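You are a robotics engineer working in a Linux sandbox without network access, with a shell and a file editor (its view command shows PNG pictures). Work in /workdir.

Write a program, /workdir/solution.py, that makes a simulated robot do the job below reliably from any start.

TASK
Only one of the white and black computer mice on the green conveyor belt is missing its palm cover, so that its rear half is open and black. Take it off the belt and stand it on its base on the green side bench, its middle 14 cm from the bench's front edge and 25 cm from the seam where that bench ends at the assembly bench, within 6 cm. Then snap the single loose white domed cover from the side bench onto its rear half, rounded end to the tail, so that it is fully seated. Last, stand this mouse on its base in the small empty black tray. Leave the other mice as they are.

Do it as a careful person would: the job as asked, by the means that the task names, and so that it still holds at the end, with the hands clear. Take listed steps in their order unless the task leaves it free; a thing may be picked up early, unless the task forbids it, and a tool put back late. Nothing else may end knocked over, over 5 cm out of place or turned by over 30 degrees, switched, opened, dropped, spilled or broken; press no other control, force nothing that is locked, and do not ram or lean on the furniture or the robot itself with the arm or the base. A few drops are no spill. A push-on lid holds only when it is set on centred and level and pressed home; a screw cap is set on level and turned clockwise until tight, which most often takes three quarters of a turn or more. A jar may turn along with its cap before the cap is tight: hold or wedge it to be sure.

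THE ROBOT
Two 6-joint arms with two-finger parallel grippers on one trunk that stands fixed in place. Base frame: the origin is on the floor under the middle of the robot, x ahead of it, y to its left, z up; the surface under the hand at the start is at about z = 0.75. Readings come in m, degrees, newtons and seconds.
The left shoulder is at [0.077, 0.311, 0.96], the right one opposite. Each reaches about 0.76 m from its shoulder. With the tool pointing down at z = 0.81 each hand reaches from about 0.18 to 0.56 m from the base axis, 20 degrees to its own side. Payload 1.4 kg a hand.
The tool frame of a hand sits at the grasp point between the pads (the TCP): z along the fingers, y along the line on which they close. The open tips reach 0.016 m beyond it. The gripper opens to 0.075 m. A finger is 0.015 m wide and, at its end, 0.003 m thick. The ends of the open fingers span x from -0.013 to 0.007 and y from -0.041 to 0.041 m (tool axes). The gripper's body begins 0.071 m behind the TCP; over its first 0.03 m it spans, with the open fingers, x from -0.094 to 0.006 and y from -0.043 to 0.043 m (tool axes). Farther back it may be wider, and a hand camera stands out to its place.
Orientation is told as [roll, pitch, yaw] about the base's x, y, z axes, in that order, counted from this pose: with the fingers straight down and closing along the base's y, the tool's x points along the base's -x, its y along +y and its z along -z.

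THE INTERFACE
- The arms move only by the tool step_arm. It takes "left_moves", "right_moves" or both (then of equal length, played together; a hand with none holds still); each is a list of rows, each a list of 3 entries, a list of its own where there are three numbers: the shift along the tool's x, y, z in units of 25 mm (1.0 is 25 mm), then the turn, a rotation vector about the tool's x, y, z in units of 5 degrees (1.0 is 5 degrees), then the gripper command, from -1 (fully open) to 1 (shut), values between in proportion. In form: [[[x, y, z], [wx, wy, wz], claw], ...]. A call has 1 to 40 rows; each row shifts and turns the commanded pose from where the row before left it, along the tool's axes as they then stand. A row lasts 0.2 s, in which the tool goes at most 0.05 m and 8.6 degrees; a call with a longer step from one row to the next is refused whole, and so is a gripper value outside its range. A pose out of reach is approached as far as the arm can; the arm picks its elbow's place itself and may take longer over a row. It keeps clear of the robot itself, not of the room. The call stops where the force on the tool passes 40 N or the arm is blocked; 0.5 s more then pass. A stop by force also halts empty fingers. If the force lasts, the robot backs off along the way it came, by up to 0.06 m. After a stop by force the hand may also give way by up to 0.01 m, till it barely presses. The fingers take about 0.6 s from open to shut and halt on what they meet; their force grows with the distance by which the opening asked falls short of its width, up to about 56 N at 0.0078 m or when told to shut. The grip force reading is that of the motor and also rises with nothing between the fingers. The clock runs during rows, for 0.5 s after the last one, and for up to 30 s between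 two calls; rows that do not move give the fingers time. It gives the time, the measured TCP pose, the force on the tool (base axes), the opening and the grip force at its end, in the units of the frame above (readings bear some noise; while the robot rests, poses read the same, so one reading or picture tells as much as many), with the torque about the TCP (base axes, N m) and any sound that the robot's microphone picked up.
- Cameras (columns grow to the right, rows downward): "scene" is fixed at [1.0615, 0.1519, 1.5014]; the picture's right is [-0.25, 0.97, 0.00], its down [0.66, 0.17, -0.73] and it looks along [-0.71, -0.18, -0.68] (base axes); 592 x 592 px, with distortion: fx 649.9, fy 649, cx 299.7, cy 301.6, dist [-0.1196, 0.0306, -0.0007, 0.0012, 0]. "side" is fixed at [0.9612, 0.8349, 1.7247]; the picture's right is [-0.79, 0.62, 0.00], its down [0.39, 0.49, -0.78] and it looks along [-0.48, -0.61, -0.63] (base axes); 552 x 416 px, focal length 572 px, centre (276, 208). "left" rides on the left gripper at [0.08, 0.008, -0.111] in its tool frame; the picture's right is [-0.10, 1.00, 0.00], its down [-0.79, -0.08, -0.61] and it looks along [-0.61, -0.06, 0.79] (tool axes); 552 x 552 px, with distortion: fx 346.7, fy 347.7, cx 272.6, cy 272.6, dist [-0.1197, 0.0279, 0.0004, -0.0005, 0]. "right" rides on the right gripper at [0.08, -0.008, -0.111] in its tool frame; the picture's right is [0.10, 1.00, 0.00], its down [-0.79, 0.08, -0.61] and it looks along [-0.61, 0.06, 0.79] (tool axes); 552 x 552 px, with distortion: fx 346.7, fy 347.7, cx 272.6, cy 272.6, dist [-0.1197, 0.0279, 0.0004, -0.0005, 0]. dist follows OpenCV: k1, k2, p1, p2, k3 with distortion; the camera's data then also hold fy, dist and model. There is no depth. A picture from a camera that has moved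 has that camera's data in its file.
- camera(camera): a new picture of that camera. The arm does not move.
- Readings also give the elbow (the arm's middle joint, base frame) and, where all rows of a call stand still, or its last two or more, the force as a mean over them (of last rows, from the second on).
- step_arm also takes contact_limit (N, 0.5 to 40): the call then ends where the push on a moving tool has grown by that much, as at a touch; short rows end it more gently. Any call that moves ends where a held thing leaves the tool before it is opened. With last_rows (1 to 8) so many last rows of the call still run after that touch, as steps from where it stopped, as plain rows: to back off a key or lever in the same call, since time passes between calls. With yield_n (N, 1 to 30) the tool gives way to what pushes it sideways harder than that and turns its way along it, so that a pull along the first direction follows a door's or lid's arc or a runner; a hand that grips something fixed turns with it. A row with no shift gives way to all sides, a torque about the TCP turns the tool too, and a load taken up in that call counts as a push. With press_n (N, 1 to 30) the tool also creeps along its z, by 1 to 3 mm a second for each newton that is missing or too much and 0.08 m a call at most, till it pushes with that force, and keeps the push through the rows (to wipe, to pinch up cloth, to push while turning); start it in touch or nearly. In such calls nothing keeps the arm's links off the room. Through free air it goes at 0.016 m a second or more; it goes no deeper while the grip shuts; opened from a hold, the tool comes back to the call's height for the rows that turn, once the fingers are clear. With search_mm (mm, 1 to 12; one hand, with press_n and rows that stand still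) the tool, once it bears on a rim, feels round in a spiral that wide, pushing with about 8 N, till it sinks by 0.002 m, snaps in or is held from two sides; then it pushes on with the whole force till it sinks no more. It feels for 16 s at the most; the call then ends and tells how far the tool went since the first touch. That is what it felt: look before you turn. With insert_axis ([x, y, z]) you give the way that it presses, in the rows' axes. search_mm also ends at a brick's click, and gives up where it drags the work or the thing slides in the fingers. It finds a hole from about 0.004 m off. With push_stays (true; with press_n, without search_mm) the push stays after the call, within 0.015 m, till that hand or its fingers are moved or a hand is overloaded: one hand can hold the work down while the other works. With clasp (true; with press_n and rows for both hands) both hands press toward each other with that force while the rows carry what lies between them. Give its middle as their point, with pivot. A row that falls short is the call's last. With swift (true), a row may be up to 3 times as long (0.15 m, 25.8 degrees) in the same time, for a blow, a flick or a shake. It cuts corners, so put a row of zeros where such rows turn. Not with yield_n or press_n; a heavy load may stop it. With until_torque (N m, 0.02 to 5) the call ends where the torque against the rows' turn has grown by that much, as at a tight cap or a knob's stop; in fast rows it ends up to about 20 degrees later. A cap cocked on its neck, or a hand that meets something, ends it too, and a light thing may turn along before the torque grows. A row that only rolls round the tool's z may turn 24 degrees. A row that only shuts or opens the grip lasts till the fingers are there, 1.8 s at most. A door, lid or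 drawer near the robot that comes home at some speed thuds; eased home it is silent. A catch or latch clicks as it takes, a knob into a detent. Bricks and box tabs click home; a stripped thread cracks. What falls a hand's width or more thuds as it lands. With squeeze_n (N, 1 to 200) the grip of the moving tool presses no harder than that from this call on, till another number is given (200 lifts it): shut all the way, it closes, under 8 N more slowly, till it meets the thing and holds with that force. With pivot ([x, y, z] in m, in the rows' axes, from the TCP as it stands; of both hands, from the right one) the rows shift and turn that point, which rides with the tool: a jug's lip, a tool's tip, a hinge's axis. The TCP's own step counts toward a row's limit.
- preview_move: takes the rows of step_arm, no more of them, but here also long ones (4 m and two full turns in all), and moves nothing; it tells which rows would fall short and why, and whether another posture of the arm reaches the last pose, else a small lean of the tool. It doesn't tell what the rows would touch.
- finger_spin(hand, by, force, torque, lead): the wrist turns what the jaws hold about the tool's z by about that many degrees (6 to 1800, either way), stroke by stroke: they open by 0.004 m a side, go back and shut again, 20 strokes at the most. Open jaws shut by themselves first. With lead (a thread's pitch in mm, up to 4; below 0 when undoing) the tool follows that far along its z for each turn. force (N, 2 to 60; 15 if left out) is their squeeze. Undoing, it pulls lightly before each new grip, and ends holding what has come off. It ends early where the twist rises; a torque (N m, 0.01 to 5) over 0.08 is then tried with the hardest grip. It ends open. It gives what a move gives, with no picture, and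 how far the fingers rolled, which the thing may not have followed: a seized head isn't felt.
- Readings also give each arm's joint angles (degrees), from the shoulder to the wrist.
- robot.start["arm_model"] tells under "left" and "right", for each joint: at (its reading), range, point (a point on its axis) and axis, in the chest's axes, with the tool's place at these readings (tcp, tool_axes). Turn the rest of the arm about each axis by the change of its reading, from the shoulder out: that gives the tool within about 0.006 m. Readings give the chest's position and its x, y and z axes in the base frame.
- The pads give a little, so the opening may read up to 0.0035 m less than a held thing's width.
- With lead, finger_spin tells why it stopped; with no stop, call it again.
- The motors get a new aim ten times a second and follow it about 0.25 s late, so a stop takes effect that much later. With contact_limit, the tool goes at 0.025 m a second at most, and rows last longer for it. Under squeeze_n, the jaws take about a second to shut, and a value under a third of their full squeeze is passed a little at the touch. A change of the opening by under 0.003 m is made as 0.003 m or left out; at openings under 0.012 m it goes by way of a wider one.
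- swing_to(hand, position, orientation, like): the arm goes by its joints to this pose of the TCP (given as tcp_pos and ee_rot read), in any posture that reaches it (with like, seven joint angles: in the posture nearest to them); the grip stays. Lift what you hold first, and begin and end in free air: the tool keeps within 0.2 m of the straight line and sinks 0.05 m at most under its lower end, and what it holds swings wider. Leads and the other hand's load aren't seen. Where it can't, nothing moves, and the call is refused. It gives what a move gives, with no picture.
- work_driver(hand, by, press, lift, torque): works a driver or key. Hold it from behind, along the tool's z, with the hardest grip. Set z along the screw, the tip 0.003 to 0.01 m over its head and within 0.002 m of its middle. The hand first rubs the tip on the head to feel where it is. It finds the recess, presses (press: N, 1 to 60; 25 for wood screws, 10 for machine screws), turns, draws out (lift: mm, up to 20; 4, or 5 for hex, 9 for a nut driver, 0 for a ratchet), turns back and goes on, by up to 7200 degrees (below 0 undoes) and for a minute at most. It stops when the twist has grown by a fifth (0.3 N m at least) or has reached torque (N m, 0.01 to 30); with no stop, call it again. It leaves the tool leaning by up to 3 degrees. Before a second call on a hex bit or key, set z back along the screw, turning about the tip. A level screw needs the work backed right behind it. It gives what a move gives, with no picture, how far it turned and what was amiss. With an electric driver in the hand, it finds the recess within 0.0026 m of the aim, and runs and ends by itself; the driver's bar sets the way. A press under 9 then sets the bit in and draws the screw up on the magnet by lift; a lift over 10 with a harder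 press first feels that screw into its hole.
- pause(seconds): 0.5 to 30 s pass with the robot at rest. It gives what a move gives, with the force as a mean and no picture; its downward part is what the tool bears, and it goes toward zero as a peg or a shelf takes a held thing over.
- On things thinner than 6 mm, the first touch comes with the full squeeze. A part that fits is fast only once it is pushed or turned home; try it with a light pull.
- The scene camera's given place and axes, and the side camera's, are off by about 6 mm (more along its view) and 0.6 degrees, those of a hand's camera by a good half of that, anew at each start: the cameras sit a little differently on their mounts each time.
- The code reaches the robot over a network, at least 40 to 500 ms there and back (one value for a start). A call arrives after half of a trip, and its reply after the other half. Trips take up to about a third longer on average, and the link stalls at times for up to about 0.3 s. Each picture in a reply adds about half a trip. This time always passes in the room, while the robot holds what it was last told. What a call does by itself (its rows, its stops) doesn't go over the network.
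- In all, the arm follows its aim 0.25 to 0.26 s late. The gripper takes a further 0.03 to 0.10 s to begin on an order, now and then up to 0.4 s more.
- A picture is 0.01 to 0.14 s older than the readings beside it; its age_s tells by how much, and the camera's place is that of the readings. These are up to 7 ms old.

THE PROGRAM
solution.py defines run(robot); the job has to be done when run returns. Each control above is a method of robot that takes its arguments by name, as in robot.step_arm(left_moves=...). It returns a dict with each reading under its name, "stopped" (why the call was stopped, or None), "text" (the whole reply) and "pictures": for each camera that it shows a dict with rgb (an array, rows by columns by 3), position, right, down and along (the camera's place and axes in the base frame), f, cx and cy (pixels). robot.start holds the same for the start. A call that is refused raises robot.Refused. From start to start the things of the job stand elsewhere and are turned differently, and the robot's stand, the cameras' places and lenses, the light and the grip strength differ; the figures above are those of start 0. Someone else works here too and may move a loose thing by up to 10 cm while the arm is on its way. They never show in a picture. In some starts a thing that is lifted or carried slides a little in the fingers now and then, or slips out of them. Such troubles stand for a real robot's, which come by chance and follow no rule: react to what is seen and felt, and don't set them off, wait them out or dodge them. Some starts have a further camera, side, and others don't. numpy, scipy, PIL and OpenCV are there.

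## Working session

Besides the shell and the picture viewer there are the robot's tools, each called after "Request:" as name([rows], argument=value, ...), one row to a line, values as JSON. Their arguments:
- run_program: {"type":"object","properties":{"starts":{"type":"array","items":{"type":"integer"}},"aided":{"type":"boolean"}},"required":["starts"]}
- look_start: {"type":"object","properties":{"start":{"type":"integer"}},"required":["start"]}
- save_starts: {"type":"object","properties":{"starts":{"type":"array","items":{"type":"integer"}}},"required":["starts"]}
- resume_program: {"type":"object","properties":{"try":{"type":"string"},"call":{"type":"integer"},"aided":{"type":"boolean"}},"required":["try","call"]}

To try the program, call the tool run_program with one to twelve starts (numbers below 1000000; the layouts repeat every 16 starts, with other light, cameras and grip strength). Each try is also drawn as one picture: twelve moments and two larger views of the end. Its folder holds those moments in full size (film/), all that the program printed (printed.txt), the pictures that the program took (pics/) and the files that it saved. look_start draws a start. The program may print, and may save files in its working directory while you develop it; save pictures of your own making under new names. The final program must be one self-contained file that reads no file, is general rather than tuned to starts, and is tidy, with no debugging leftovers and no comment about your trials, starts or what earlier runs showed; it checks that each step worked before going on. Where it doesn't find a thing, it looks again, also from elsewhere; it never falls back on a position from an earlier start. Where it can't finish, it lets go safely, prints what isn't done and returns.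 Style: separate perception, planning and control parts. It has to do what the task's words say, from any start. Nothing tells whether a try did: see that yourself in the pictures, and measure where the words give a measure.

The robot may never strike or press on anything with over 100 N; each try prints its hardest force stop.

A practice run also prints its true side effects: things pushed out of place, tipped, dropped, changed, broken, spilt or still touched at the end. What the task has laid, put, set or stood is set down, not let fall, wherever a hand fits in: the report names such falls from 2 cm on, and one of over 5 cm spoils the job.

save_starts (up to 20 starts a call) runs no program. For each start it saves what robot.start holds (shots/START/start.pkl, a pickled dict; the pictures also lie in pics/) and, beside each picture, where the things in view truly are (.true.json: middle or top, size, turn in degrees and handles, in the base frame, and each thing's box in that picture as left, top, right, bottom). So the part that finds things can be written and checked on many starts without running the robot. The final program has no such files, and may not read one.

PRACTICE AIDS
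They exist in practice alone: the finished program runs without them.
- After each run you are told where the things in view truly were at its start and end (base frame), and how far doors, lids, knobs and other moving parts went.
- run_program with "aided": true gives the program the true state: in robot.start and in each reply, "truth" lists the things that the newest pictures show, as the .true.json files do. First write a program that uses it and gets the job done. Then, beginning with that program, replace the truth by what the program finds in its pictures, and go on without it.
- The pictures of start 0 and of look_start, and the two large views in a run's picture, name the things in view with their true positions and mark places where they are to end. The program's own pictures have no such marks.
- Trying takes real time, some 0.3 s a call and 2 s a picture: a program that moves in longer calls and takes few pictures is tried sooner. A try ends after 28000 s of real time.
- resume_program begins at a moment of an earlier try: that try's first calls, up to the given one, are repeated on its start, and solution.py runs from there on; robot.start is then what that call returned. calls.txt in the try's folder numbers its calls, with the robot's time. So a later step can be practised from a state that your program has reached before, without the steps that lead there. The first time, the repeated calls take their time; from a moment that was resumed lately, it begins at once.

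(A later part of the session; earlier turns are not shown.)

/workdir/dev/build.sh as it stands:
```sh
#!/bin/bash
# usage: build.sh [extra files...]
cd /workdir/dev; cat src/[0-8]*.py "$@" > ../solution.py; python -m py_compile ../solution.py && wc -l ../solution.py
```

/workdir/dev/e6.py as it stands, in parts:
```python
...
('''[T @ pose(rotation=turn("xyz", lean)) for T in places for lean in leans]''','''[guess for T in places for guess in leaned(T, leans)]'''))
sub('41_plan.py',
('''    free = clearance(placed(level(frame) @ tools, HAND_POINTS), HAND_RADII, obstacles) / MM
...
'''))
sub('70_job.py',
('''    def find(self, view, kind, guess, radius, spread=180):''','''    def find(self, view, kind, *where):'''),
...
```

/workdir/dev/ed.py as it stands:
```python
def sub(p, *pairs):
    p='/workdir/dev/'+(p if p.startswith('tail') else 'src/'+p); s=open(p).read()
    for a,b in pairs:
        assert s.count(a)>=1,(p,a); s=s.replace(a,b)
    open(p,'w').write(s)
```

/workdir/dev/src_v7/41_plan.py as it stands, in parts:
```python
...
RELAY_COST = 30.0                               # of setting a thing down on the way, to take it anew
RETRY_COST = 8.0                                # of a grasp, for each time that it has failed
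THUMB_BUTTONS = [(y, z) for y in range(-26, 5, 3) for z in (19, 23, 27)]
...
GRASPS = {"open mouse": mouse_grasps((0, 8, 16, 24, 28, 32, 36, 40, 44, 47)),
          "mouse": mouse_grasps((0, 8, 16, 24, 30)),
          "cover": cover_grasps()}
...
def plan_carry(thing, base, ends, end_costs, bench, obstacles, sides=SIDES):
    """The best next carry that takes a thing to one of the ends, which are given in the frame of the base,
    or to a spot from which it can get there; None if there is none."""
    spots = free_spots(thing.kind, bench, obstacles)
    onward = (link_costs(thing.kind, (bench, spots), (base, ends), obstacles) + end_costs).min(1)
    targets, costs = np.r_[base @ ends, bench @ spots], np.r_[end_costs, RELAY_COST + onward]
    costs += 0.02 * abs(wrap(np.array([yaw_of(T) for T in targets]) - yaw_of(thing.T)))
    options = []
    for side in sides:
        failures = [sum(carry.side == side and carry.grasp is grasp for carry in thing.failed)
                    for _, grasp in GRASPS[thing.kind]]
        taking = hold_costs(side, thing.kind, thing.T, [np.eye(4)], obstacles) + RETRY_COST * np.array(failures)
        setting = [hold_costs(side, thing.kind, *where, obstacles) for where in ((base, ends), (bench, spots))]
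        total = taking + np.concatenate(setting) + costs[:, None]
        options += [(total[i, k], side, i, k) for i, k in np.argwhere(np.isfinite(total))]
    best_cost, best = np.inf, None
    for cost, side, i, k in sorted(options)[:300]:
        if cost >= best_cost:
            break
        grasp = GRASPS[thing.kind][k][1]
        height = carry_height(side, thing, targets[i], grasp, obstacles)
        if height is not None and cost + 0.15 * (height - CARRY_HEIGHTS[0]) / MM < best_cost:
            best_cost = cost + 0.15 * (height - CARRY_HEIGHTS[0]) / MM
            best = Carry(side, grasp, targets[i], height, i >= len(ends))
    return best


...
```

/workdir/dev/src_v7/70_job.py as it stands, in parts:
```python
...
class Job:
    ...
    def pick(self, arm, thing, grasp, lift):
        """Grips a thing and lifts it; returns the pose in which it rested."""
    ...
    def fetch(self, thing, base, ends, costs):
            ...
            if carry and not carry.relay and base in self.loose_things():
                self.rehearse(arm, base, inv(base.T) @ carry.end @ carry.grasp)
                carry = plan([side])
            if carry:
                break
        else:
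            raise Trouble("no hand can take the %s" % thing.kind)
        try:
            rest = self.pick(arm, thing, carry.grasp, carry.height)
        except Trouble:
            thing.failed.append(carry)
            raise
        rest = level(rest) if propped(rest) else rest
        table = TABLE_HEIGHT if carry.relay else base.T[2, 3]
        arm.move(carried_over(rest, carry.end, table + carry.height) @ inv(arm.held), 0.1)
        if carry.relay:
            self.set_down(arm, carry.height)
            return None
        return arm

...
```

```bash
cd /workdir/dev; cat src/10_geom.py src/20_shapes.py src/32_locate.py
```

```text
"""Puts the palm cover on the open mouse from the conveyor belt, and stands the mouse in the black tray.

Perception fits models of the mouse, the cover and the tray to the edges in the pictures. The fixed cameras tell
roughly where things are; each hand's own camera then guides it, which cancels the errors in the arm's readings.
Planning chooses the arm, the grasp and the way for each carry. Control moves one arm and feels for contact.
The job checks every step by sight, grip or sound, and after any trouble it puts the load back and looks again.
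"""

from contextlib import suppress

import cv2
import numpy as np
from scipy import fft
from scipy.interpolate import PchipInterpolator
from scipy.spatial import ConvexHull
from scipy.spatial.transform import Rotation

MM = 0.001
UP = np.array([0.0, 0.0, 1.0])
TABLE_HEIGHT = 0.75


# ======================================================================================
# Geometry: poses are 4 x 4 matrices, lengths are metres, angles are degrees
# ======================================================================================

def pose(position=(0, 0, 0), rotation=None):
    T = np.eye(4)
    T[:3, 3] = position
    if rotation is not None:
        T[:3, :3] = rotation
    return T


def turn(axes, angles):
    return Rotation.from_euler(axes, angles, degrees=True).as_matrix()


def rotvec(R):
    return Rotation.from_matrix(R[:3, :3]).as_rotvec(degrees=True)


def from_rotvec(v):
    return Rotation.from_rotvec(v, degrees=True).as_matrix()


def inv(T):
    return pose(-T[:3, :3].T @ T[:3, 3], T[:3, :3].T)


def apply(T, points):
    return np.asarray(points) @ T[:3, :3].T + T[:3, 3]


def placed(poses, points):
    """The points, as carried along by each of a stack of poses."""
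    return points @ np.swapaxes(poses[..., :3, :3], -1, -2) + poses[..., None, :3, 3]


def shifted(T, by):
    return pose(T[:3, 3] + by, T[:3, :3])


def unit(v):
    v = np.asarray(v, float)
    return v / np.maximum(np.linalg.norm(v, axis=-1, keepdims=True), 1e-12)


def wrap(angle):
    return (angle + 180.0) % 360.0 - 180.0


def yaw_of(T):
    return np.degrees(np.arctan2(T[1, 0], T[0, 0]))


def lean_of(T):
    return np.degrees(np.arccos(np.clip(T[2, 2], -1, 1)))


def flat_pose(x, y, z, yaw):
    return pose((x, y, z), turn("z", yaw))


def level(T):
    """The pose of a thing that stands on the table at the place and with the turn of T."""
    return flat_pose(T[0, 3], T[1, 3], TABLE_HEIGHT, yaw_of(T))


def propped(T):
    """Whether a thing leans more than the arm's errors can explain."""
    return lean_of(T) > 15


def leaned(T, leans):
    return [T @ pose(rotation=turn("xyz", lean)) for lean in leans]


def gap_between(A, B):
    """Distance and angle between two poses."""
    return np.linalg.norm(A[:3, 3] - B[:3, 3]), np.linalg.norm(rotvec(inv(A) @ B))


def close(A, B, distance, angle):
    apart, turned = gap_between(A, B)
    return apart < distance and turned < angle


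# ======================================================================================
# Shapes: each thing is a few convex parts. Tables are in millimetres. A thing's frame
# lies on the ground under its middle, with z up and y towards the mouse's tail.
# ======================================================================================

class Part:
    """A convex body.

    colour: the picture channel in which it stands out, or None if it only hides other parts;
    tone: how it looks from afar; behind: the parts that can hide its outline;
    open_end: the slice of its points that is a cut, not a face; rimmed: that cut is a visible edge.
    """

    def __init__(self, points, colour=None, tone=None, behind=(), open_end=None, rimmed=False):
        grid = np.asarray(points, float) * MM
        self.points = grid.reshape(-1, 3)
        self.coarse = self.points[::5] if len(self.points) > 200 else self.points
        self.colour, self.tone, self.behind = colour, tone, behind
        self.faces = ConvexHull(self.coarse).equations if tone else None
        self.open = np.zeros(len(self.points), bool)
        self.ring = self.inner = None
        if open_end is not None:
            index = np.arange(len(self.points)).reshape(grid.shape[:2])
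            self.open[index[open_end]] = True
            if rimmed:
                self.ring, self.inner = index[open_end], index[1 if open_end == 0 else -2]

    def hides(self, points, eye):
        """Which points this body hides from the eye."""
        depth = points @ self.faces[:, :3].T + self.faces[:, 3]
        slope = (eye - points) @ self.faces[:, :3].T
        crossing = -depth / np.where(slope == 0, 1e-12, slope)
        return np.where(slope < 0, crossing, 0.02).max(1) < np.where(slope > 0, crossing, 1).min(1)


def loft(sections, rings=24, around=33):
    """A dome through sections of: y, half width, lower edge, top, squareness."""
    table = np.array(sections, float)
    k = np.arange(len(table))
    y, w, low, top, n = PchipInterpolator(k, table)(np.linspace(0, k[-1], rings)).T[:, :, None]
    angle = np.linspace(0, np.pi, around)
    c, s = np.cos(angle), np.sin(angle)
    r = (abs(c) ** n + abs(s) ** n) ** (-1 / n)
    return np.stack([w * r * c, y + 0 * c, low + (top - low) * r * s], -1)


def mirrored(points):
    points = np.array(points, float)
    return np.stack([points, points * [-1, 1, 1]], 1)


def rounded_rectangle(half_x, half_y, radius, z):
    angle = np.radians(np.arange(0, 91, 30))
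    corner = np.c_[half_x - radius + radius * np.cos(angle), half_y - radius + radius * np.sin(angle), z + 0 * angle]
    return np.concatenate([corner * [sx, sy, 1] for sx in (1, -1) for sy in (1, -1)])


BASE_FRONT = [[12.1, -61.3, 13.6], [20.1, -59.8, 13.6], [26.4, -54.6, 12.4], [30.6, -30.0, 15.4], [14.0, -60.7, 0.1],
              [19.4, -58.2, 0.8], [25.5, -52.5, 1.4], [27.5, -37.1, 1.7], [32.6, -10.2, 16.0], [30.3, 11.2, 2.0]]
BASE_REAR = [[32.6, 21.8, 14.2], [32.2, 34.2, 11.7], [28.0, 46.2, 10.5], [20.9, 55.2, 9.3], [13.2, 60.9, 8.6],
             [5.0, 63.5, 8.2], [32.6, 20.5, 4.0], [32.0, 32.9, 2.9], [26.9, 44.5, 2.6], [20.5, 54.3, 2.3],
             [12.2, 61.3, 1.9], [3.5, 64.5, 2.0]]
OVER_BASE = ("shell", "strip", "arch", "hump", "cover")
MOUSE_BODY = {
    "base": Part(mirrored(BASE_FRONT + BASE_REAR), "dark", "dark", OVER_BASE),
    "shell": Part(loft([
        [-62.2, 10.6, 18.1, 19.1, 2.3], [-58.7, 20.5, 15.5, 20.2, 3.2], [-56.2, 23.5, 15.6, 21.2, 3.6],
        [-50.3, 28.2, 17.3, 23.1, 3.2], [-24.5, 30.7, 22.4, 31.0, 3.0], [4.0, 31.0, 25.8, 37.4, 3.4]]),
        "white", "white", ("strip", "wheel"), -1, True),
    "slot": Part(mirrored([[4.6, -52.5, 22.2], [4.9, -42.0, 24.8]]), "slot", None, ("wheel",), -1),
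    "speed": Part(mirrored([[0.6, -18.3, 33.3], [4.2, -14.3, 34.0], [4.1, -1.9, 36.9], [0.6, 1.3, 37.9]]),
                  "yellow", None, ("wheel",)),
    "strip": Part([[28, -56, 16], [26.4, -50, 22], [31, -47, 13], [32.5, -45, 21.5], [33.4, -19, 18.6],
                   [30, -33.5, 26], [33.5, 3.6, 22], [31, 4, 28]]),
    "wheel": Part(mirrored([[3, -46.5, 25], [3, -41.6, 31.7], [3, -34.7, 34.3], [3, -28.6, 33.4], [3, -24.6, 30.5]])),
    "arch": Part(loft([[4.2, 32.3, 16.2, 38.3, 3.2], [11.3, 32.3, 16.5, 38.4, 3.0]], 2, 21), "dark", "dark",
                 ("base", "shell", "strip", "wheel", "hump", "cover")),
}
HUMP = Part(mirrored([[24, 14, 16], [12, 13, 33], [12, 30, 30], [12, 44, 23], [22, 40, 13], [13, 50, 12], [9, 55, 15]]),
            None, "dark")
DOME = loft([[15.0, 32.8, 15.6, 39.9, 2.5], [21.9, 32.6, 14.6, 39.8, 2.5], [32.5, 32.2, 13.1, 38.2, 2.6],
             [47.0, 27.5, 11.3, 31.9, 2.6], [56.7, 19.6, 9.8, 24.3, 2.5], [61.5, 12.6, 9.0, 18.2, 2.7],
             [64.0, 5.3, 8.6, 13.2, 2.6]])
SEAT = pose(np.array([0, 38.0, 12.3]) * MM, turn("x", -8.4))    # the seated cover in the mouse's frame

MOUSE_FRONT = dict(MOUSE_BODY, base=Part(mirrored(BASE_FRONT), "dark", "dark", OVER_BASE, slice(-2, None)),
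                   arch=Part(MOUSE_BODY["arch"].points / MM, None, "dark"))
OPEN_MOUSE = dict(MOUSE_BODY, hump=HUMP)
WHOLE_MOUSE = dict(MOUSE_BODY, cover=Part(DOME, "white", "white", ("shell", "arch"), 0, True))
COVER = {"cover": Part(apply(inv(SEAT), DOME * MM) / MM, "white", "white", (), 0, True)}
TRAY = {"tray": Part(np.r_[rounded_rectangle(69, 78.8, 7.5, 17), rounded_rectangle(64.7, 74.7, 4, 0)], "dark", "plain")}
TRAY_FLOOR = 4 * MM

SHAPES = {"open mouse": OPEN_MOUSE, "mouse": WHOLE_MOUSE, "mouse front": MOUSE_FRONT, "cover": COVER, "tray": TRAY}
LOOKALIKE = {"open mouse": WHOLE_MOUSE, "mouse": OPEN_MOUSE}
# The room that a thing takes: half width, half length, corner radius, wall thickness, and its height along y
MOUSE_BLOCK = (33, 63, 24, 99, ((-63, -30, 0, 40, 63), (25, 36, 40, 40, 30)))
BLOCKS = {"open mouse": MOUSE_BLOCK, "mouse": MOUSE_BLOCK,
          "cover": (33, 26, 12, 99, ((0,), (31,))), "tray": (70, 80, 7, 7, ((0,), (20,)))}

FINGER_TIP = [[[6, 0, 16], [6, 2.7, 16], [-4.8, 0, 16], [-4.8, 2.7, 16]],
              [[6.4, 0, -12], [6.4, 7.4, -12], [-28, 0, -12], [-28, 3, -12]]]
FINGER_ROOT = [[6.5, 0, -20], [6.5, 11, -20], [-35, 0, -20], [7, 0, -68], [7, 30, -68], [7, 21, -42],
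               [-80, 0, -68], [-80, 20, -68]]
PALM = [[x, y, z] for x in (-94, 7) for y in (-60, 60) for z in (-66, -80)]


class Thing:
    """A loose thing of some kind, its pose T as last seen, and the carries that have failed to pick it up."""

    def __init__(self, kind, T=None):
        self.kind, self.T, self.failed = kind, T, []


def fingers(points, gap):
    """Both fingers' points in the tool frame (mm) at this opening."""
    one = np.array(points, float) + [0, gap / MM / 2, 0]
    return one, one * [1, -1, 1]




UPRIGHT = [(0, 0, 0)]
LEANING = [(pitch, roll, 0) for pitch in (-12, 0, 12) for roll in (-32, -16, 0, 16, 32)]


def find_all(view, kind, guess, radius, spread=180, leans=UPRIGHT):
    """The poses (base frame) of the things of a kind within a radius and a turn of the guess; clearest first.

    In a wide search a mouse must clearly be of this kind; at its known place it must not clearly be of the other.
    """
    shape, to_camera = SHAPES[kind], inv(view.T)
    spread = min(spread, 90) if kind == "tray" else spread
    far = view.T[2, 3] > TABLE_HEIGHT + 0.55
    settings = ((0.2, 0.2, 15, 10, 10, 1.2), (5, 4, 3, 2, 2), 1.5) if far else ((4, 4, 8, 10, 10, 8),)
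    support, margin = (0.75, 0.06) if radius > 0.05 else (0.62, -0.06)
    found = []
    for T in search(view, shape, guess, radius, np.arange(-spread, spread + 1, 15))[:8]:
        fits = [fit_shape(view, shape, start, *settings) for start in leaned(to_camera @ T, leans)]
        fit = max(fits, key=lambda fit: fit.support)
        own = resemblance(view, shape, fit.T) if fit.good(support) else 0.0
        if own > 0.6 and (kind not in LOOKALIKE or resemblance(view, LOOKALIKE[kind], fit.T) < own - margin):
            found.append((own + fit.support, view.T @ fit.T))
    best = []
    for _, T in sorted(found, key=lambda entry: -entry[0]):
        if all(gap_between(T, other)[0] > 0.04 for other in best):
            best.append(T)
    return best


def track(view, kind, guess, held=False):
    """The pose (base frame) of a thing that is within some millimetres of the guess, or None.

    A held thing is taken to lie in the fingers as before, unless the picture clearly says otherwise.
    """
    shape, T = SHAPES[kind], inv(view.T) @ guess
    near = fit_shape(view, shape, T, (2, 2, 3, 4, 4, 4), (6, 4, 3, 2, 2))
    wide = fit_shape(view, shape, T, (3, 3, 6, 8, 8, 8), (20, 15, 11, 8, 6, 4, 3, 2, 2))
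    fit = wide if wide.support > near.support + 0.03 else near
    if held:
        still = fit_shape(view, shape, T, (0.15, 0.15, 0.5, 0.2, 0.2, 0.2), (3, 2, 2))
        if still.good(max(0.35, fit.support - 0.15)):
            return view.T @ still.T
    return view.T @ fit.T if fit.good(0.55) else None


def shows_cover(view, cover, mouse):
    """Whether the picture is white where a cover should be, going by the front shell of the mouse beside it."""
    dome, shell = (view.channels["white"][view.silhouette(apply(inv(view.T) @ T, part.points), 0) > 0]
                   for part, T in ((COVER["cover"], cover), (MOUSE_BODY["shell"], mouse)))
    return len(dome) > 0 and len(shell) > 0 and np.percentile(dome, 65) > 0.45 * np.percentile(shell, 75)


def find_cover_by(view, mouse):
    """The pose (base frame) of a cover that lies on or leans against the rear of a mouse, or None."""
    to_camera = inv(view.T)
    view.silhouette(apply(to_camera @ mouse, MOUSE_BODY["shell"].points), 3, view.hidden)
    places = search(view, COVER, mouse @ pose((0, 0.04, 0.006)), 0.09, np.arange(-180, 180, 20))[:3]
    leans = [(pitch, roll, 0) for pitch in (0, -18) for roll in (-14, 0, 14)] + [(-8, 0, 20), (-8, 0, -20)]
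    guesses = [guess for T in places for guess in leaned(T, leans)]
    guesses += [mouse @ SEAT @ flat_pose(0, y * MM, -0.3 * y * MM, yaw) for y in (0, 12, 24) for yaw in (-15, 0, 15)]
    fits = [fit_shape(view, COVER, to_camera @ T, (12, 12, 15, 10, 10, 8)) for T in guesses]
    fits = [fit for fit in fits if fit.good(0.85) and shows_cover(view, view.T @ fit.T, mouse)]
    return view.T @ max(fits, key=lambda fit: fit.support + resemblance(view, COVER, fit.T)).T if fits else None


def mask_out(view, kind, T):
    """Marks what a thing at T (base frame) covers in the picture as hidden."""
    for part in SHAPES[kind].values():
        view.silhouette(apply(inv(view.T) @ T, part.points), 3, view.hidden)
```

```bash
cd /workdir/dev; export OMP_NUM_THREADS=1 OPENBLAS_NUM_THREADS=1; python - <<'E'
from ed import sub
sub('20_shapes.py',("and the carries that have failed to pick it up.","and the carries that have been tried with it."),("self.kind, self.T, self.failed = kind, T, []","self.kind, self.T, self.tried = kind, T, []"))
sub('41_plan.py',("# of a grasp, for each time that it has failed","# of a grasp, for each time that it has been tried"),
("""        failures = [sum(carry.side == side and carry.grasp is grasp for carry in thing.failed)
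                    for _, grasp in GRASPS[thing.kind]]
""","""        tries = [sum(carry.side == side and carry.grasp is grasp for carry in thing.tried)
                 for _, grasp in GRASPS[thing.kind]]
"""),("RETRY_COST * np.array(failures)","RETRY_COST * np.array(tries)"))
sub('70_job.py',("""        try:
            rest = self.pick(arm, thing, carry.grasp, carry.height)
        except Trouble:
            thing.failed.append(carry)
            raise
""","""        thing.tried.append(carry)
        rest = self.pick(arm, thing, carry.grasp, carry.height)
"""))
E
grep -n "failed" *.py | head; grep -l '^in tray.*False' ../runs/0{2[5-9],3,4}*/out.txt; cat src/30_view.py src/31_fit.py src/33_bench.py
```

```text
e1.py:22:''','''    """A loose thing of some kind, its pose T as last seen, and the carries that have failed to pick it up."""
e1.py:25:        self.kind, self.T, self.failed = kind, T, []
e1.py:30:RETRY_COST = 8.0                                # of a grasp, for each time that it has failed
e1.py:34:''','''        failures = [sum(carry.side == side and carry.grasp is grasp for carry in thing.failed)
e1.py:189:            thing.failed.append(carry)
../runs/029_start10/out.txt
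../runs/032_start2/out.txt
../runs/039_start200010/out.txt
# ======================================================================================
# Perception: pictures, and the fit of a shape's edges to them
# ======================================================================================

BLOOM = {"white": 0.34, "yellow": 0.43, "dark": 0.14, "slot": -0.19}     # pixels by which a part looks too large


class View:
    """One picture with its lens; `T` is the camera's pose as reported."""

    def __init__(self, picture):
        self.rgb = np.asarray(picture["rgb"], np.float32)
        axes = np.array([picture["right"], picture["down"], picture["along"]], float).T
        self.T = pose(picture["position"], Rotation.from_matrix(axes).as_matrix())
        self.focal = np.array([picture["f"], picture.get("fy") or picture["f"]], float)
        self.centre = np.array([picture["cx"], picture["cy"]], float)
        dist = picture.get("dist")
        self.dist = np.zeros(5) if dist is None else np.array(dist, float)
        self.size = np.array(self.rgb.shape[1::-1])
        self.hidden = np.zeros(self.rgb.shape[:2], np.uint8)
        r, g, b = cv2.split(cv2.GaussianBlur(self.rgb, (0, 0), 0.6))
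        self.channels = {
            "white": np.minimum(r, b),
            "yellow": np.minimum(r, g) - b,
            "dark": -20 * np.sqrt(np.maximum(g - 0.8 * r, 0) + 4),
            "slot": -np.minimum(r, b),
        }

    def pixels(self, Q):
        """Pixels of points given in the camera's frame."""
        n = Q[..., :2] / np.maximum(Q[..., 2:], 0.01)
        x, y = n[..., 0], n[..., 1]
        r2 = np.minimum(x * x + y * y, 2.0)
        k1, k2, p1, p2, k3 = self.dist
        s = 1 + r2 * (k1 + r2 * (k2 + r2 * k3))
        d = np.stack([x * s + 2 * p1 * x * y + p2 * (r2 + 2 * x * x),
                      y * s + p1 * (r2 + 2 * y * y) + 2 * p2 * x * y], -1)
        return d * self.focal + self.centre

    def rays(self, uv):
        """Directions, in the camera's frame, of the given pixels."""
        K = np.array([[self.focal[0], 0, self.centre[0]], [0, self.focal[1], self.centre[1]], [0, 0, 1]])
        n = cv2.undistortPoints(np.asarray(uv, float).reshape(-1, 1, 2), K, self.dist)[:, 0]
        return np.c_[n, np.ones(len(n))]

    def shows(self, uv, hidden=None):
        """Which pixels lie in the picture and are not hidden."""
        hidden = self.hidden if hidden is None else hidden
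        ij = np.clip(np.round(uv), 0, self.size - 1).astype(int)
        return ((uv > 2) & (uv < self.size - 3)).all(-1) & (hidden[ij[..., 1], ij[..., 0]] == 0)

    def silhouette(self, Q, margin, mask=None):
        """Mask of the convex body with the points Q (camera's frame), grown by a margin in pixels."""
        mask = np.zeros_like(self.hidden) if mask is None else mask
        hull = cv2.convexHull(np.round(np.clip(self.pixels(Q), -3000, 3000)).astype(np.int32))
        cv2.fillConvexPoly(mask, hull, 1)
        if margin:
            cv2.polylines(mask, [hull], True, 1, 2 * int(margin))
        return mask


def sample(image, uv):
    uv = np.asarray(uv, np.float32)
    return cv2.remap(image, uv[..., 0], uv[..., 1], cv2.INTER_LINEAR, borderMode=cv2.BORDER_REPLICATE)


def outline(view, part, T, spacing):
    """Points on a part's visible edges, each as two indices and a blend, with outward normals."""
    Q = apply(T, part.points)
    uv = view.pixels(Q)
    a = cv2.convexHull(uv.astype(np.float32), returnPoints=False)[:, 0]
    b = np.roll(a, -1)
    normal = unit((uv[b] - uv[a]) @ [[0, -1], [1, 0]])
    normal *= np.sign(np.sum(normal * (uv[a] - uv.mean(0)), 1))[:, None]
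    keep = ~(part.open[a] & part.open[b])
    a, b, normal = a[keep], b[keep], normal[keep]
    if part.ring is not None:
        i, j, inner = part.ring[:-1], part.ring[1:], part.inner[:-1]
        surface = unit(np.cross(Q[j] - Q[i], Q[inner] - Q[i]))
        surface *= np.sign(np.sum(surface * (Q[i] - Q.mean(0)), 1))[:, None]
        facing = np.sum(surface * unit(Q[i]), 1) < -0.12
        across = unit((uv[j] - uv[i]) @ [[0, -1], [1, 0]])
        across *= np.sign(np.sum(across * (uv[i] - uv[inner]), 1))[:, None]
        a, b, normal = np.r_[a, i[facing]], np.r_[b, j[facing]], np.r_[normal, across[facing]]
    length = np.minimum(np.linalg.norm(uv[b] - uv[a], axis=1), 600)
    ends = np.cumsum(length)
    along = np.arange(spacing / 2, ends[-1] if len(ends) else 0, spacing)
    k = np.searchsorted(ends, along)
    return a[k], b[k], 1 - (ends[k] - along) / length[k], normal[k]


def find_edges(view, shape, T, reach, spacing=3.0):
    """Searches the picture across each edge of a shape whose pose in the camera's frame is T.

    Returns one record for each part: where its edge points are, and where they were found.
    The reach counts in grains: a grain is a pixel, or half a millimetre where that is more.
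    """
    steps = np.arange(-reach - 1.5, reach + 1.51, 0.5)
    records = []
    for name, part in shape.items():
        if part.colour is None:
            continue
        a, b, t, normal = outline(view, part, T, spacing)
        points = part.points[a] + t[:, None] * (part.points[b] - part.points[a])
        uv = view.pixels(apply(T, points))
        hidden = view.hidden.copy()
        for other in part.behind:
            if other in shape:
                view.silhouette(apply(T, shape[other].points), 2, hidden)
        keep = view.shows(uv, hidden)
        for other in ("shell", "arch", "hump", "cover"):
            if other in shape and other != name and not (other == "shell" and name in ("slot", "speed")):
                keep &= ~shape[other].hides(points, inv(T)[:3, 3])
        if not keep.any():
            continue
        a, b, t, normal, points, uv = (v[keep] for v in (a, b, t, normal, points, uv))
        grain = np.clip(0.5 * MM * view.focal[0] / apply(T, points)[:, 2], 1, 3)
        across = normal * grain[:, None]
        line = uv[:, None] + steps[None, :, None] * across[:, None]
        side = normal[:, None, ::-1] * [1.0, -1.0]
        profile = sum(sample(view.channels[part.colour], line + s * side) for s in (-1, 0, 1)) / 3
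        fall = profile[:, :-4] - profile[:, 4:]
        if part.colour == "white":      # in the hand's shade it may be darker than what lies behind it
            fall = np.where(profile[:, :-4] > 60, abs(fall), fall)
        offsets = steps[2:-2]
        peak = (fall[:, 1:-1] >= fall[:, :-2]) & (fall[:, 1:-1] > fall[:, 2:])
        merit = np.sqrt(np.maximum(fall[:, 1:-1], 0)) * peak * np.exp(-0.5 * (offsets[1:-1] / reach) ** 2)
        k = merit.argmax(1) + 1
        rows = np.arange(len(k))
        before, top, after = fall[rows, k - 1], fall[rows, k], fall[rows, k + 1]
        offset = offsets[k] + 0.25 * (before - after) / np.minimum(before - 2 * top + after, -1e-6)
        strength = np.clip((top - 6) / 24, 0, 1) * (merit.max(1) > 0)
        offset = np.where(strength > 0, offset, 0)
        records.append(dict(name=name, a=a, b=b, t=t, points=points, normal=normal / grain[:, None],
                            found=uv + offset[:, None] * across - BLOOM[part.colour] * normal, strength=strength))
    return records


class Fit:
    """A thing's pose T in the camera's frame, and how well the picture bears it out."""

    def __init__(self, T, support, count):
        self.T, self.support, self.count = T, support, count

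    def good(self, support=0.7):
        return self.count >= 25 and self.support >= support


def nudge(d):
    return pose(d[3:] * MM, from_rotvec(d[:3]))


def fit_shape(view, shape, T0, doubt, reaches=(9, 7, 5, 4, 3, 2, 2), spacing=3.0):
    """Moves a shape from T0 until its edges lie on the picture's.

    doubt: how far T0 may be off, about (degrees) and along (mm) the thing's axes.
    """
    d, prior = np.zeros(6), 1 / np.array(doubt, float) ** 2
    miss = strength = np.zeros(0)
    for reach in reaches:
        records = find_edges(view, shape, T0 @ nudge(d), reach, spacing)
        if not records:
            return Fit(T0, 0.0, 0)
        points, normal, found, strength = (np.concatenate([r[key] for r in records])
                                           for key in ("points", "normal", "found", "strength"))

        def misses(step):
            return np.sum((view.pixels(apply(T0 @ nudge(step), points)) - found) * normal, 1)

        miss = misses(d)
        J = np.stack([(misses(d + 0.01 * e) - miss) / 0.01 for e in np.eye(6)], 1)
        for width in (reach / 2, reach / 3, reach / 4):
            w = strength / (1 + (miss / max(width, 0.5)) ** 2)
            step = -np.linalg.solve(J.T @ (J * w[:, None]) + np.diag(prior), J.T @ (w * miss) + prior * d)
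            d, miss = d + step, miss + J @ step
    return Fit(T0 @ nudge(d), float(np.mean((strength > 0.1) & (abs(miss) < 1.0))), len(miss))


# ======================================================================================
# Perception: searching a picture for a thing that rests on the table
# ======================================================================================

def ramp(value, low, high):
    return np.clip((value - low) / (high - low), 0, 1)


def greenness(r, g):
    return ramp((g - r) / (g + r + 15), 0.08, 0.19)


TONES = {"white": 0, "dark": 1, "green": 2, "plain": 3}


def tone_map(view, scale):
    """How far each pixel of the shrunk picture is of each tone; 0.4 where it is hidden."""
    size = tuple(np.round(view.size * scale).astype(int))
    r, g, _ = cv2.split(cv2.GaussianBlur(view.rgb, (0, 0), 0.8))
    green = greenness(r, g)
    bright = ramp(r, 85, 135)
    tones = np.dstack([(1 - green) * bright, (1 - green) * (1 - bright), green, 1 - green])
    tones[view.hidden > 0] = 0.4
    return cv2.resize(tones, size, interpolation=cv2.INTER_AREA)


def scale_for(view, distance):
    """How much to shrink the picture, so that a pixel covers 2.6 mm at this distance."""
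    return min(1.0, distance / view.focal[0] / (2.6 * MM))


def regions_of(view, shape, T, scale):
    """The (tone, mask) regions that a shape at T and the green around it fill, and the pixel of their corner."""
    parts = [(name, apply(T, p.coarse), p.tone) for name, p in shape.items() if p.tone]
    parts.sort(key=lambda part: (part[0] != "base", -np.linalg.norm(part[1].mean(0))))
    hulls = [(view.pixels(Q) + 0.5) * scale - 0.5 for _, Q, _ in parts]
    every = np.concatenate(hulls)
    corner = np.floor(every.min(0)).astype(int) - 5
    width, height = np.ceil(every.max(0)).astype(int) + 6 - corner
    if max(width, height) > 250:
        return [], corner
    label = np.zeros((height, width), np.uint8)
    for k, hull in enumerate(hulls):
        cv2.fillConvexPoly(label, cv2.convexHull(np.round((hull - corner) * 8).astype(np.int32)), k + 1, 8, 3)
    regions = [("green", (cv2.dilate(label, np.ones((7, 7))) > 0) & (label == 0)),
               ("dark", np.isin(label, [k + 1 for k, part in enumerate(parts) if part[2] == "dark"]))]
    regions += [(part[2], label == k + 1) for k, part in enumerate(parts) if part[2] != "dark"]
    return [(TONES[tone], mask) for tone, mask in regions if mask.any()], corner


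def resemblance(view, shape, T):
    """From 0 to 1, how well the tones in sight match a shape whose pose in the camera's frame is T."""
    scale = scale_for(view, np.linalg.norm(T[:3, 3]))
    tones = tone_map(view, scale)
    regions, corner = regions_of(view, shape, T, scale)
    scores = []
    for tone, mask in regions:
        uv = np.argwhere(mask)[:, ::-1] + corner
        uv = uv[view.shows((uv + 0.5) / scale - 0.5)]
        if len(uv) > 5:
            scores.append(tones[uv[:, 1], uv[:, 0], tone].mean())
    return float(np.mean(scores)) if len(scores) > 1 else 0.0


def correlate(window, regions):
    """The mean match of the regions at each shift within a window of the tone map."""
    weights = np.zeros((*regions[0][1].shape, len(TONES)), np.float32)
    for tone, mask in regions:
        weights[mask, tone] = 1 / (mask.sum() * len(regions))
    used = sorted({tone for tone, _ in regions})
    size = [fft.next_fast_len(n, True) for n in window.shape[:2]]
    spectrum = fft.rfft2(window[..., used], size, (0, 1)) * fft.rfft2(weights[..., used], size, (0, 1)).conj()
    rows, columns, _ = np.subtract(window.shape, weights.shape) + 1
    return fft.irfft2(spectrum.sum(2), size)[:rows, :columns]


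def search(view, shape, guess, radius, yaws):
    """Rough poses, on the plane of the guess and within a radius of it, that resemble the shape; best first."""
    to_camera = inv(view.T) @ guess
    camera = inv(to_camera)
    distance = np.linalg.norm(camera[:3, 3])
    scale, pad = scale_for(view, distance), 260
    tones = cv2.copyMakeBorder(tone_map(view, scale), pad, pad, pad, pad, cv2.BORDER_CONSTANT, value=(0.4,) * 4)
    needed = TONES["white" if any(p.tone == "white" for p in shape.values()) else "plain"]
    cell = float(np.clip(0.15 * distance, 0.05, 0.12))
    steps = cell * np.arange(-np.round(radius / cell), np.round(radius / cell) + 1)
    hits = []
    for spot in ((x, y, 0) for x in steps for y in steps if np.hypot(x, y) < radius + cell):
        Q = apply(to_camera, spot)
        uv = view.pixels(Q)
        if Q[2] < 0.06 or (uv < -20).any() or (uv > view.size + 20).any():
            continue
        per_metre = view.focal[0] * scale / Q[2]
        slide, near = min(int(0.7 * cell * per_metre) + 1, 60), min(int((0.7 * cell + 0.04) * per_metre), 200)
        u, v = np.round(uv * scale).astype(int) + pad
        if (tones[v - near:v + near, u - near:u + near, needed] > 0.6).sum() < 15:
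            continue
        for yaw in yaws:
            regions, corner = regions_of(view, shape, to_camera @ flat_pose(*spot, yaw), scale)
            if not regions:
                continue
            (u, v), (rows, columns) = corner + pad - slide, np.add(regions[0][1].shape, 2 * slide)
            window = tones[max(v, 0):v + rows, max(u, 0):u + columns]
            if window.shape[:2] != (rows, columns):
                continue
            _, score, _, at = cv2.minMaxLoc(correlate(window, regions))
            ray = camera[:3, :3] @ view.rays(uv + (np.array(at) - slide) / scale)[0]
            if score > 0.52 and ray[2] < -0.05:
                place = camera[:3, 3] - ray * camera[2, 3] / ray[2]
                if np.linalg.norm(place) < radius:
                    hits.append((score, guess @ flat_pose(*place, yaw)))
    best = []
    for _, T in sorted(hits, key=lambda hit: -hit[0]):
        if all(np.linalg.norm(T[:3, 3] - other[:3, 3]) > 0.035 for other in best):
            best.append(T)
    return best


# ======================================================================================
# Perception: the side bench's front edge and its seam
# ======================================================================================

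def plan_view(view, frame, xs, ys):
    """Brightness and greenness of the table on a grid in a frame that lies on it, and where that is in sight."""
    Q = apply(inv(view.T) @ frame, np.stack(np.broadcast_arrays(xs[:, None], ys[None, :], 0.0), -1))
    uv = view.pixels(Q)
    r, g, _ = cv2.split(sample(view.rgb, uv))
    return g, greenness(r, g), view.shows(uv) & (Q[..., 2] > 0.05)


def find_front_edge(view):
    """A frame on the edge where the green top begins, x pointing across the bench; None if it is not in sight."""
    xs, ys = np.arange(0.05, 0.45, 2 * MM), np.arange(-0.35, 0.35, 5 * MM)
    best = (0.2 / (5 * MM), None)
    for yaw in np.arange(-15, 15.1, 0.5):
        frame = flat_pose(0, 0, TABLE_HEIGHT, yaw)
        _, green, seen = plan_view(view, frame, xs, ys)
        rise = ((green[6:] - green[:-6]) * (seen[6:] & seen[:-6])).sum(1)
        rise = np.convolve(rise, [0.2] * 5, "same")
        if rise.max() > best[0]:
            best = (rise.max(), frame @ pose((xs[3 + rise.argmax()], 0, 0)))
    return best[1]


def find_seam(view, edge):
    """A point of the thin dark line that crosses the green top from its front edge, or None."""
    xs, ys = np.arange(-0.11, 0.11, 2 * MM), np.arange(-0.4, 0.2, 0.5 * MM)
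    lines = []
    for yaw in np.arange(-7, 7.1, 0.35):
        frame = edge @ flat_pose(0.14, 0, 0, yaw)
        bright, green, seen = plan_view(view, frame, xs, ys)
        bright = np.log(cv2.blur(bright, (3, 5)) + 5)
        plain = cv2.erode((seen & (cv2.blur(green, (11, 3)) > 0.6)).astype(np.uint8), np.ones((1, 25)))[:, 8:-8]
        dip = np.minimum(bright[:, :-16], bright[:, 16:]) - bright[:, 8:-8]
        depth = (np.clip(dip, -0.1, 0.1) * plain).sum(0) / np.maximum(plain.sum(0), 0.6 * len(xs))
        lines += [(depth[k], apply(frame, (0, ys[8 + k], 0))) for k in np.argsort(depth)[-30:]]
    depth, point = max(lines, key=lambda line: line[0])
    rival = max([d for d, p in lines if np.linalg.norm(p - point) > 0.02], default=0.0)
    return point if depth > max(0.03, 3 * rival) else None


def find_bench(views):
    """The side bench's frame: at the corner of its front edge and its seam, x across it and y along it; or None."""
    edges = [edge for edge in map(find_front_edge, views) if edge is not None]
    if not edges:
        return None
    edge = flat_pose(*np.median([e[:3, 3] for e in edges], 0), np.median([yaw_of(e) for e in edges]))
    seams = [apply(inv(edge), point)[1] for point in (find_seam(view, edge) for view in views) if point is not None]
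    return edge @ pose((0, np.median(seams), 0)) if seams else None
```

```bash
cd /workdir/dev; grep -v '^      \.' ../runs/039_start200010/out.txt | tail -22 | cut -c1-200
```

```text
# 75 t=137 lay_cover
# 96 t=162 seat_cover
error 98 [ 0.2 -0.4  0.7  0.  -0.2 -0.2] True
# 98 t=164 press
   ! 106 step_arm ['heard: snap']
error 112 [ 0.2  0.2 -0.5 -0.1 -0.3 -0.1] True
# 112 t=186 stand_in_tray
  plan 112 mouse (388 184 750 h28 l1) left y28 h89 t30 -> (416 -149 753 h-62 l1) z36  room 37
    ? 115 mouse 0.045 ['(389 185 749 h28 l1)'] 0.2s
  plan 115 mouse (389 185 749 h28 l1) left y28 h89 t30 -> (416 -149 753 h-62 l1) z36  room 36
# 115 t=190 rehearse
    ? 118 tray 0.045 ['(421 -150 752 h102 l1)'] 0.1s
  plan 121 mouse (389 185 749 h28 l1) left y28 h89 t30 -> (423 -152 759 h-62 l0) z36  room 36
lowered 143 expected 32 went 15 F [-1.4, -2.4, -0.8, -1.2]
    ? 148 mouse 0.04 ['(417 -147 756 h-63 l1)'] 0.2s
in tray [  -3.3   14.8    2.6   -1.1   -3.3 -167.3] False
# 151 t=244 stand_in_tray
    ? 156 mouse 0.045 ['(411 -153 754 h-61 l1)'] 0.2s
    ? 156 tray 0.045 ['(415 -159 753 h104 l2)'] 0.1s
in tray [  -2.1    6.8    0.9    0.5    1.2 -165.8] True
Done.
end 159 t=264
```

```bash
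cd /workdir/dev; export OMP_NUM_THREADS=1 OPENBLAS_NUM_THREADS=1; rm -rf src_v7; cp -r src src_v7; ./build.sh; python -m pyflakes ../solution.py 2>&1 | head; grep -nE "open\(|pickle|import |print\(|truth" ../solution.py; awk 'length>120' ../solution.py | wc -l; python - <<'E'
import random
random.seed(77)
L=list(range(16))
a=[random.randrange(15000,62000)*16+l for l in L]; print(a)
b=[random.randrange(15000,62000)*16+l for l in L]; print(b)
c=[random.randrange(15000,62000)*16+l for l in L]; print(c)
E
```

```text
1575 ../solution.py
python3.13: No module named pyflakes
9:from contextlib import suppress
11:import cv2
12:import numpy as np
13:from scipy import fft
14:from scipy.interpolate import PchipInterpolator
15:from scipy.spatial import ConvexHull
16:from scipy.spatial.transform import Rotation
823:def footprint(kind):
854:    return spots[clearance(placed(bench @ spots, footprint(kind)), 0, obstacles) > 0.03]
864:    points = np.r_[HAND_POINTS, apply(inv(grasp), footprint(thing.kind))]
1091:    def open(self):
1146:    inside = (abs(apply(local, footprint("mouse"))[:, :2]) < np.array(BLOCKS["tray"][:2]) * MM - 2 * MM).all()
1294:        if cover is not None and clearance(apply(cover, footprint("cover")), 0, [self.mouse]) < 0:
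1411:        arm.open()
1440:                    arm.open()
1517:        arm.open()
1569:            print("Looking again, because", trouble)
1575:    print("Not done: " + "; ".join(left) if left else "Done.")
0
[504992, 581729, 446898, 492163, 442500, 360645, 546518, 739367, 825000, 881033, 489370, 392539, 822892, 901293, 933246, 764943]
[242544, 533537, 269730, 761299, 421060, 440517, 771958, 647431, 431752, 587593, 577098, 363003, 331420, 817757, 513006, 799919]
[732464, 454929, 476546, 440995, 315364, 324885, 449846, 971095, 827304, 698905, 864234, 978475, 804924, 320013, 344702, 981759]
```

Request:
run_program(starts=[504992,581729,446898,492163,442500,360645,546518,739367,825000,881033,489370,392539])

```text
start 504992: the program ran to its end; ended at 277 s after 150 calls; force stops 0; side effects: none; picture: runs/042_start504992/film.png
truly, at the start (base frame, m): loose-covered mouse middle [0.583, 0.174, 0.772], turned 64.0 degrees; side bench top [0.34, 0.08, 0.75], turned -90.0 degrees; black tray top [0.318, -0.278, 0.754], turned 28.0 degrees; bag of light guides middle [0.355, 0.5, 0.798], turned -90.0 degrees; white palm cover middle [0.34, -0.07, 0.762], turned -90.0 degrees; black parts tray middle [0.318, -0.278, 0.76], turned 28.0 degrees; left mouse button middle [0.554, 0.639, 0.78], turned to -0.0 degrees (shut 0.0, open 1.0); frosted light guide middle [0.515, -0.215, 0.757], turned -81.0 degrees; right mouse button middle [0.562, 0.674, 0.78], turned to -0.0 degrees (shut 0.0, open 1.0); frosted light guide middle [0.53, -0.238, 0.759], turned 0.0 degrees; finished mouse middle [0.584, 0.65, 0.772], turned -104.0 degrees; frosted light guide middle [0.543, -0.225, 0.752], turned -157.0 degrees; frosted light guide middle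 [0.545, -0.239, 0.758], turned -134.0 degrees; frosted light guide middle [0.548, -0.251, 0.76], turned -110.0 degrees; right mouse button middle [0.574, 0.318, 0.78], turned to -0.0 degrees (shut 0.0, open 1.0); frosted light guide middle [0.555, -0.264, 0.77], turned -180.0 degrees
truly, at the end (base frame, m): loose-covered mouse middle [0.318, -0.279, 0.773], turned 20.0 degrees; side bench top [0.34, 0.08, 0.75], turned -90.0 degrees; black tray top [0.318, -0.278, 0.754], turned 28.0 degrees; bag of light guides middle [0.355, 0.5, 0.798], turned -90.0 degrees; right mouse button middle [0.31, -0.31, 0.781], turned to -0.0 degrees (shut 0.0, open 1.0); scroll wheel middle [0.33, -0.311, 0.778], turned to 0.0 degrees (shut 0.0, open 360.0); yellow speed button middle [0.322, -0.288, 0.788], slid to -0.0 (shut 0.0, open 0.001); left mouse button middle [0.344, -0.298, 0.781], turned to -0.0 degrees (shut 0.0, open 1.0); frosted light guide middle [0.315, -0.269, 0.782], turned 20.0 degrees; yellow thumb button middle [0.352, -0.28, 0.776], slid to -0.0 (shut 0.0, open 0.001); black parts tray middle [0.318, -0.278, 0.76], turned 28.0 degrees; white palm cover middle [0.305, -0.242, 0.778], turned 20.0 degrees; left mouse button middle [0.554, 0.639, 0.78], turned to -0.0 degrees (shut 0.0, open 1.0); right mouse button middle [0.574, 0.318, 0.78], turned to -0.0 degrees (shut 0.0, open 1.0); scroll wheel middle [0.566, 0.3, 0.777], turned to -0.0 degrees (shut 0.0, open 360.0); frosted light guide middle [0.53, -0.238, 0.759], turned 0.0 degrees
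truly, parts that move: left mouse button turns from 0 (shut) to 1 (open) degrees: -0 at the start, -0 to -0 on the way, -0 at the end; right mouse button turns from 0 (shut) to 1 (open) degrees: -0 at the start, -0 to -0 on the way, -0 at the end; right mouse button turns from 0 (shut) to 1 (open) degrees: -0 at the start, -0 to -0 on the way, -0 at the end; yellow thumb button slides from 0 (shut) to 1 (open) mm: -0 at the start, -0 to -0 on the way, -0 at the end; scroll wheel turns from 0 (shut) to 360 (open) degrees: -0 at the start, -0 to -0 on the way, 0 at the end; left mouse button turns from 0 (shut) to 1 (open) degrees: -0 at the start, -0 to -0 on the way, -0 at the end; left mouse button turns from 0 (shut) to 1 (open) degrees: -0 at the start, -0 to -0 on the way, -0 at the end; yellow speed button slides from 0 (shut) to 1 (open) mm: -0 at the start, -0 to -0 on the way, -0 at the end
Done.

start 581729: the program ran to its end; ended at 276 s after 163 calls; force stops 0; side effects: none; picture: runs/042_start581729/film.png
truly, at the start (base frame, m): loose-covered mouse middle [0.527, 0.21, 0.772], turned -153.0 degrees; side bench top [0.29, 0.13, 0.75], turned -90.0 degrees; black tray top [0.233, -0.307, 0.754], turned 3.0 degrees; bag of light guides middle [0.305, 0.55, 0.798], turned -90.0 degrees; white palm cover middle [0.29, -0.02, 0.762], turned -90.0 degrees; frosted light guide middle [0.465, -0.165, 0.757], turned -81.0 degrees; frosted light guide middle [0.48, -0.188, 0.759], turned 0.0 degrees; left mouse button middle [0.504, 0.689, 0.78], turned to -0.0 degrees (shut 0.0, open 1.0); frosted light guide middle [0.493, -0.175, 0.752], turned -157.0 degrees; frosted light guide middle [0.495, -0.189, 0.758], turned -134.0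 degrees; frosted light guide middle [0.498, -0.201, 0.76], turned -110.0 degrees; frosted light guide middle [0.505, -0.214, 0.77], turned -180.0 degrees; scroll wheel middle [0.5, 0.709, 0.777], turned to -0.0 degrees (shut 0.0, open 360.0); black parts tray middle [0.233, -0.307, 0.76], turned 3.0 degrees; frosted light guide middle [0.506, -0.218, 0.761], turned -111.0 degrees; left mouse button middle [0.508, 0.026, 0.78], turned to -0.0 degrees (shut 0.0, open 1.0)
truly, at the end (base frame, m): loose-covered mouse middle [0.23, -0.313, 0.773], turned -153.0 degrees; side bench top [0.29, 0.13, 0.75], turned -90.0 degrees; black tray top [0.233, -0.307, 0.754], turned 3.0 degrees; bag of light guides middle [0.305, 0.55, 0.798], turned -90.0 degrees; white palm cover middle [0.248, -0.347, 0.778], turned -153.0 degrees; frosted light guide middle [0.235, -0.322, 0.782], turned -153.0 degrees; yellow speed button middle [0.225, -0.304, 0.788], slid to -0.0 (shut 0.0, open 0.001); yellow thumb button middle [0.197, -0.316, 0.776], slid to -0.0 (shut 0.0, open 0.001); left mouse button middle [0.202, -0.297, 0.781], turned to -0.0 degrees (shut 0.0, open 1.0); right mouse button middle [0.234, -0.281, 0.781], turned to -0.0 degrees (shut 0.0, open 1.0); black parts tray middle [0.233, -0.307, 0.76], turned 3.0 degrees; scroll wheel middle [0.214, -0.282, 0.778], turned to 0.0 degrees (shut 0.0, open 360.0); right mouse button middle [0.524, 0.368, 0.78], turned to -0.0 degrees (shut 0.0, open 1.0); scroll wheel middle [0.516, 0.35, 0.777], turned to -0.0 degrees (shut 0.0, open 360.0); left mouse button middle [0.524, 0.332, 0.78], turned to -0.0 degrees (shut 0.0, open 1.0); yellow speed button middle [0.541, 0.35, 0.787], slid to -0.0 (shut 0.0, open 0.001)
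truly, parts that move: left mouse button turns from 0 (shut) to 1 (open) degrees: -0 at the start, -0 to -0 on the way, -0 at the end; scroll wheel turns from 0 (shut) to 360 (open) degrees: -0 at the start, -0 to -0 on the way, 0 at the end; left mouse button turns from 0 (shut) to 1 (open) degrees: -0 at the start, -0 to -0 on the way, -0 at the end; left mouse button turns from 0 (shut) to 1 (open) degrees: -0 at the start, -0 to -0 on the way, -0 at the end; right mouse button turns from 0 (shut) to 1 (open) degrees: -0 at the start, -0 to -0 on the way, -0 at the end; scroll wheel turns from 0 (shut) to 360 (open) degrees: -0 at the start, -0 to -0 on the way, -0 at the end; left mouse button turns from 0 (shut) to 1 (open) degrees: -0 at the start, -0 to -0 on the way, -0 at the end; yellow speed button slides from 0 (shut) to 1 (open) mm: -0 at the start, -0 to -0 on the way, -0 at the end
Done.

start 446898: the program ran to its end; ended at 335 s after 164 calls; force stops 0; side effects: none; picture: runs/042_start446898/film.png
truly, at the start (base frame, m): loose-covered mouse middle [0.607, 0.21, 0.772], turned 120.0 degrees; side bench top [0.34, 0.13, 0.75], turned -90.0 degrees; black tray top [0.272, -0.299, 0.754], turned 167.0 degrees; bag of light guides middle [0.355, 0.55, 0.798], turned -90.0 degrees; white palm cover middle [0.34, -0.02, 0.762], turned -90.0 degrees; left mouse button middle [0.554, 0.689, 0.78], turned to -0.0 degrees (shut 0.0, open 1.0); black parts tray middle [0.272, -0.299, 0.76], turned 167.0 degrees; right mouse button middle [0.574, 0.368, 0.78], turned to -0.0 degrees (shut 0.0, open 1.0); scroll wheel middle [0.566, 0.35, 0.777], turned to -0.0 degrees (shut 0.0, open 360.0); right mouse button middle [0.562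, 0.724, 0.78], turned to -0.0 degrees (shut 0.0, open 1.0); finished mouse middle [0.584, 0.7, 0.772], turned -104.0 degrees; yellow speed button middle [0.591, 0.35, 0.787], slid to -0.0 (shut 0.0, open 0.001); left mouse button middle [0.574, 0.332, 0.78], turned to -0.0 degrees (shut 0.0, open 1.0); frosted light guide middle [0.515, -0.165, 0.757], turned -81.0 degrees; finished mouse middle [0.601, 0.35, 0.772], turned -90.0 degrees; frosted light guide middle [0.611, 0.35, 0.781], turned -90.0 degrees
truly, at the end (base frame, m): loose-covered mouse middle [0.272, -0.304, 0.773], turned 167.0 degrees; side bench top [0.34, 0.13, 0.75], turned -90.0 degrees; black tray top [0.272, -0.299, 0.754], turned 167.0 degrees; bag of light guides middle [0.355, 0.55, 0.798], turned -90.0 degrees; white palm cover middle [0.263, -0.341, 0.778], turned 168.0 degrees; frosted light guide middle [0.27, -0.314, 0.782], turned 167.0 degrees; yellow speed button middle [0.274, -0.294, 0.788], slid to -0.0 (shut 0.0, open 0.001); right mouse button middle [0.296, -0.282, 0.781], turned to -0.0 degrees (shut 0.0, open 1.0); yellow thumb button middle [0.245, -0.285, 0.776], slid to -0.0 (shut 0.0, open 0.001); left mouse button middle [0.26, -0.274, 0.781], turned to -0.0 degrees (shut 0.0, open 1.0); black parts tray middle [0.272, -0.299, 0.76], turned 167.0 degrees; scroll wheel middle [0.28, -0.27, 0.778], turned to -0.0 degrees (shut 0.0, open 360.0); right mouse button middle [0.574, 0.368, 0.78], turned to -0.0 degrees (shut 0.0, open 1.0); scroll wheel middle [0.566, 0.35, 0.777], turned to -0.0 degrees (shut 0.0, open 360.0); left mouse button middle [0.574, 0.332, 0.78], turned to -0.0 degrees (shut 0.0, open 1.0); yellow speed button middle [0.591, 0.35, 0.787], slid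 to -0.0 (shut 0.0, open 0.001)
truly, parts that move: left mouse button turns from 0 (shut) to 1 (open) degrees: -0 at the start, -0 to -0 on the way, -0 at the end; right mouse button turns from 0 (shut) to 1 (open) degrees: -0 at the start, -0 to -0 on the way, -0 at the end; scroll wheel turns from 0 (shut) to 360 (open) degrees: -0 at the start, -0 to -0 on the way, -0 at the end; right mouse button turns from 0 (shut) to 1 (open) degrees: -0 at the start, -0 to -0 on the way, -0 at the end; yellow speed button slides from 0 (shut) to 1 (open) mm: -0 at the start, -0 to -0 on the way, -0 at the end; left mouse button turns from 0 (shut) to 1 (open) degrees: -0 at the start, -0 to -0 on the way, -0 at the end; right mouse button turns from 0 (shut) to 1 (open) degrees: -0 at the start, -0 to -0 on the way, -0 at the end; yellow thumb button slides from 0 (shut) to 1 (open) mm: -0 at the start, -0 to -0 on the way, -0 at the end
Done.

start 492163: the program ran to its end; ended at 489 s after 112 calls; force stops 0; side effects: none; picture: runs/042_start492163/film.png
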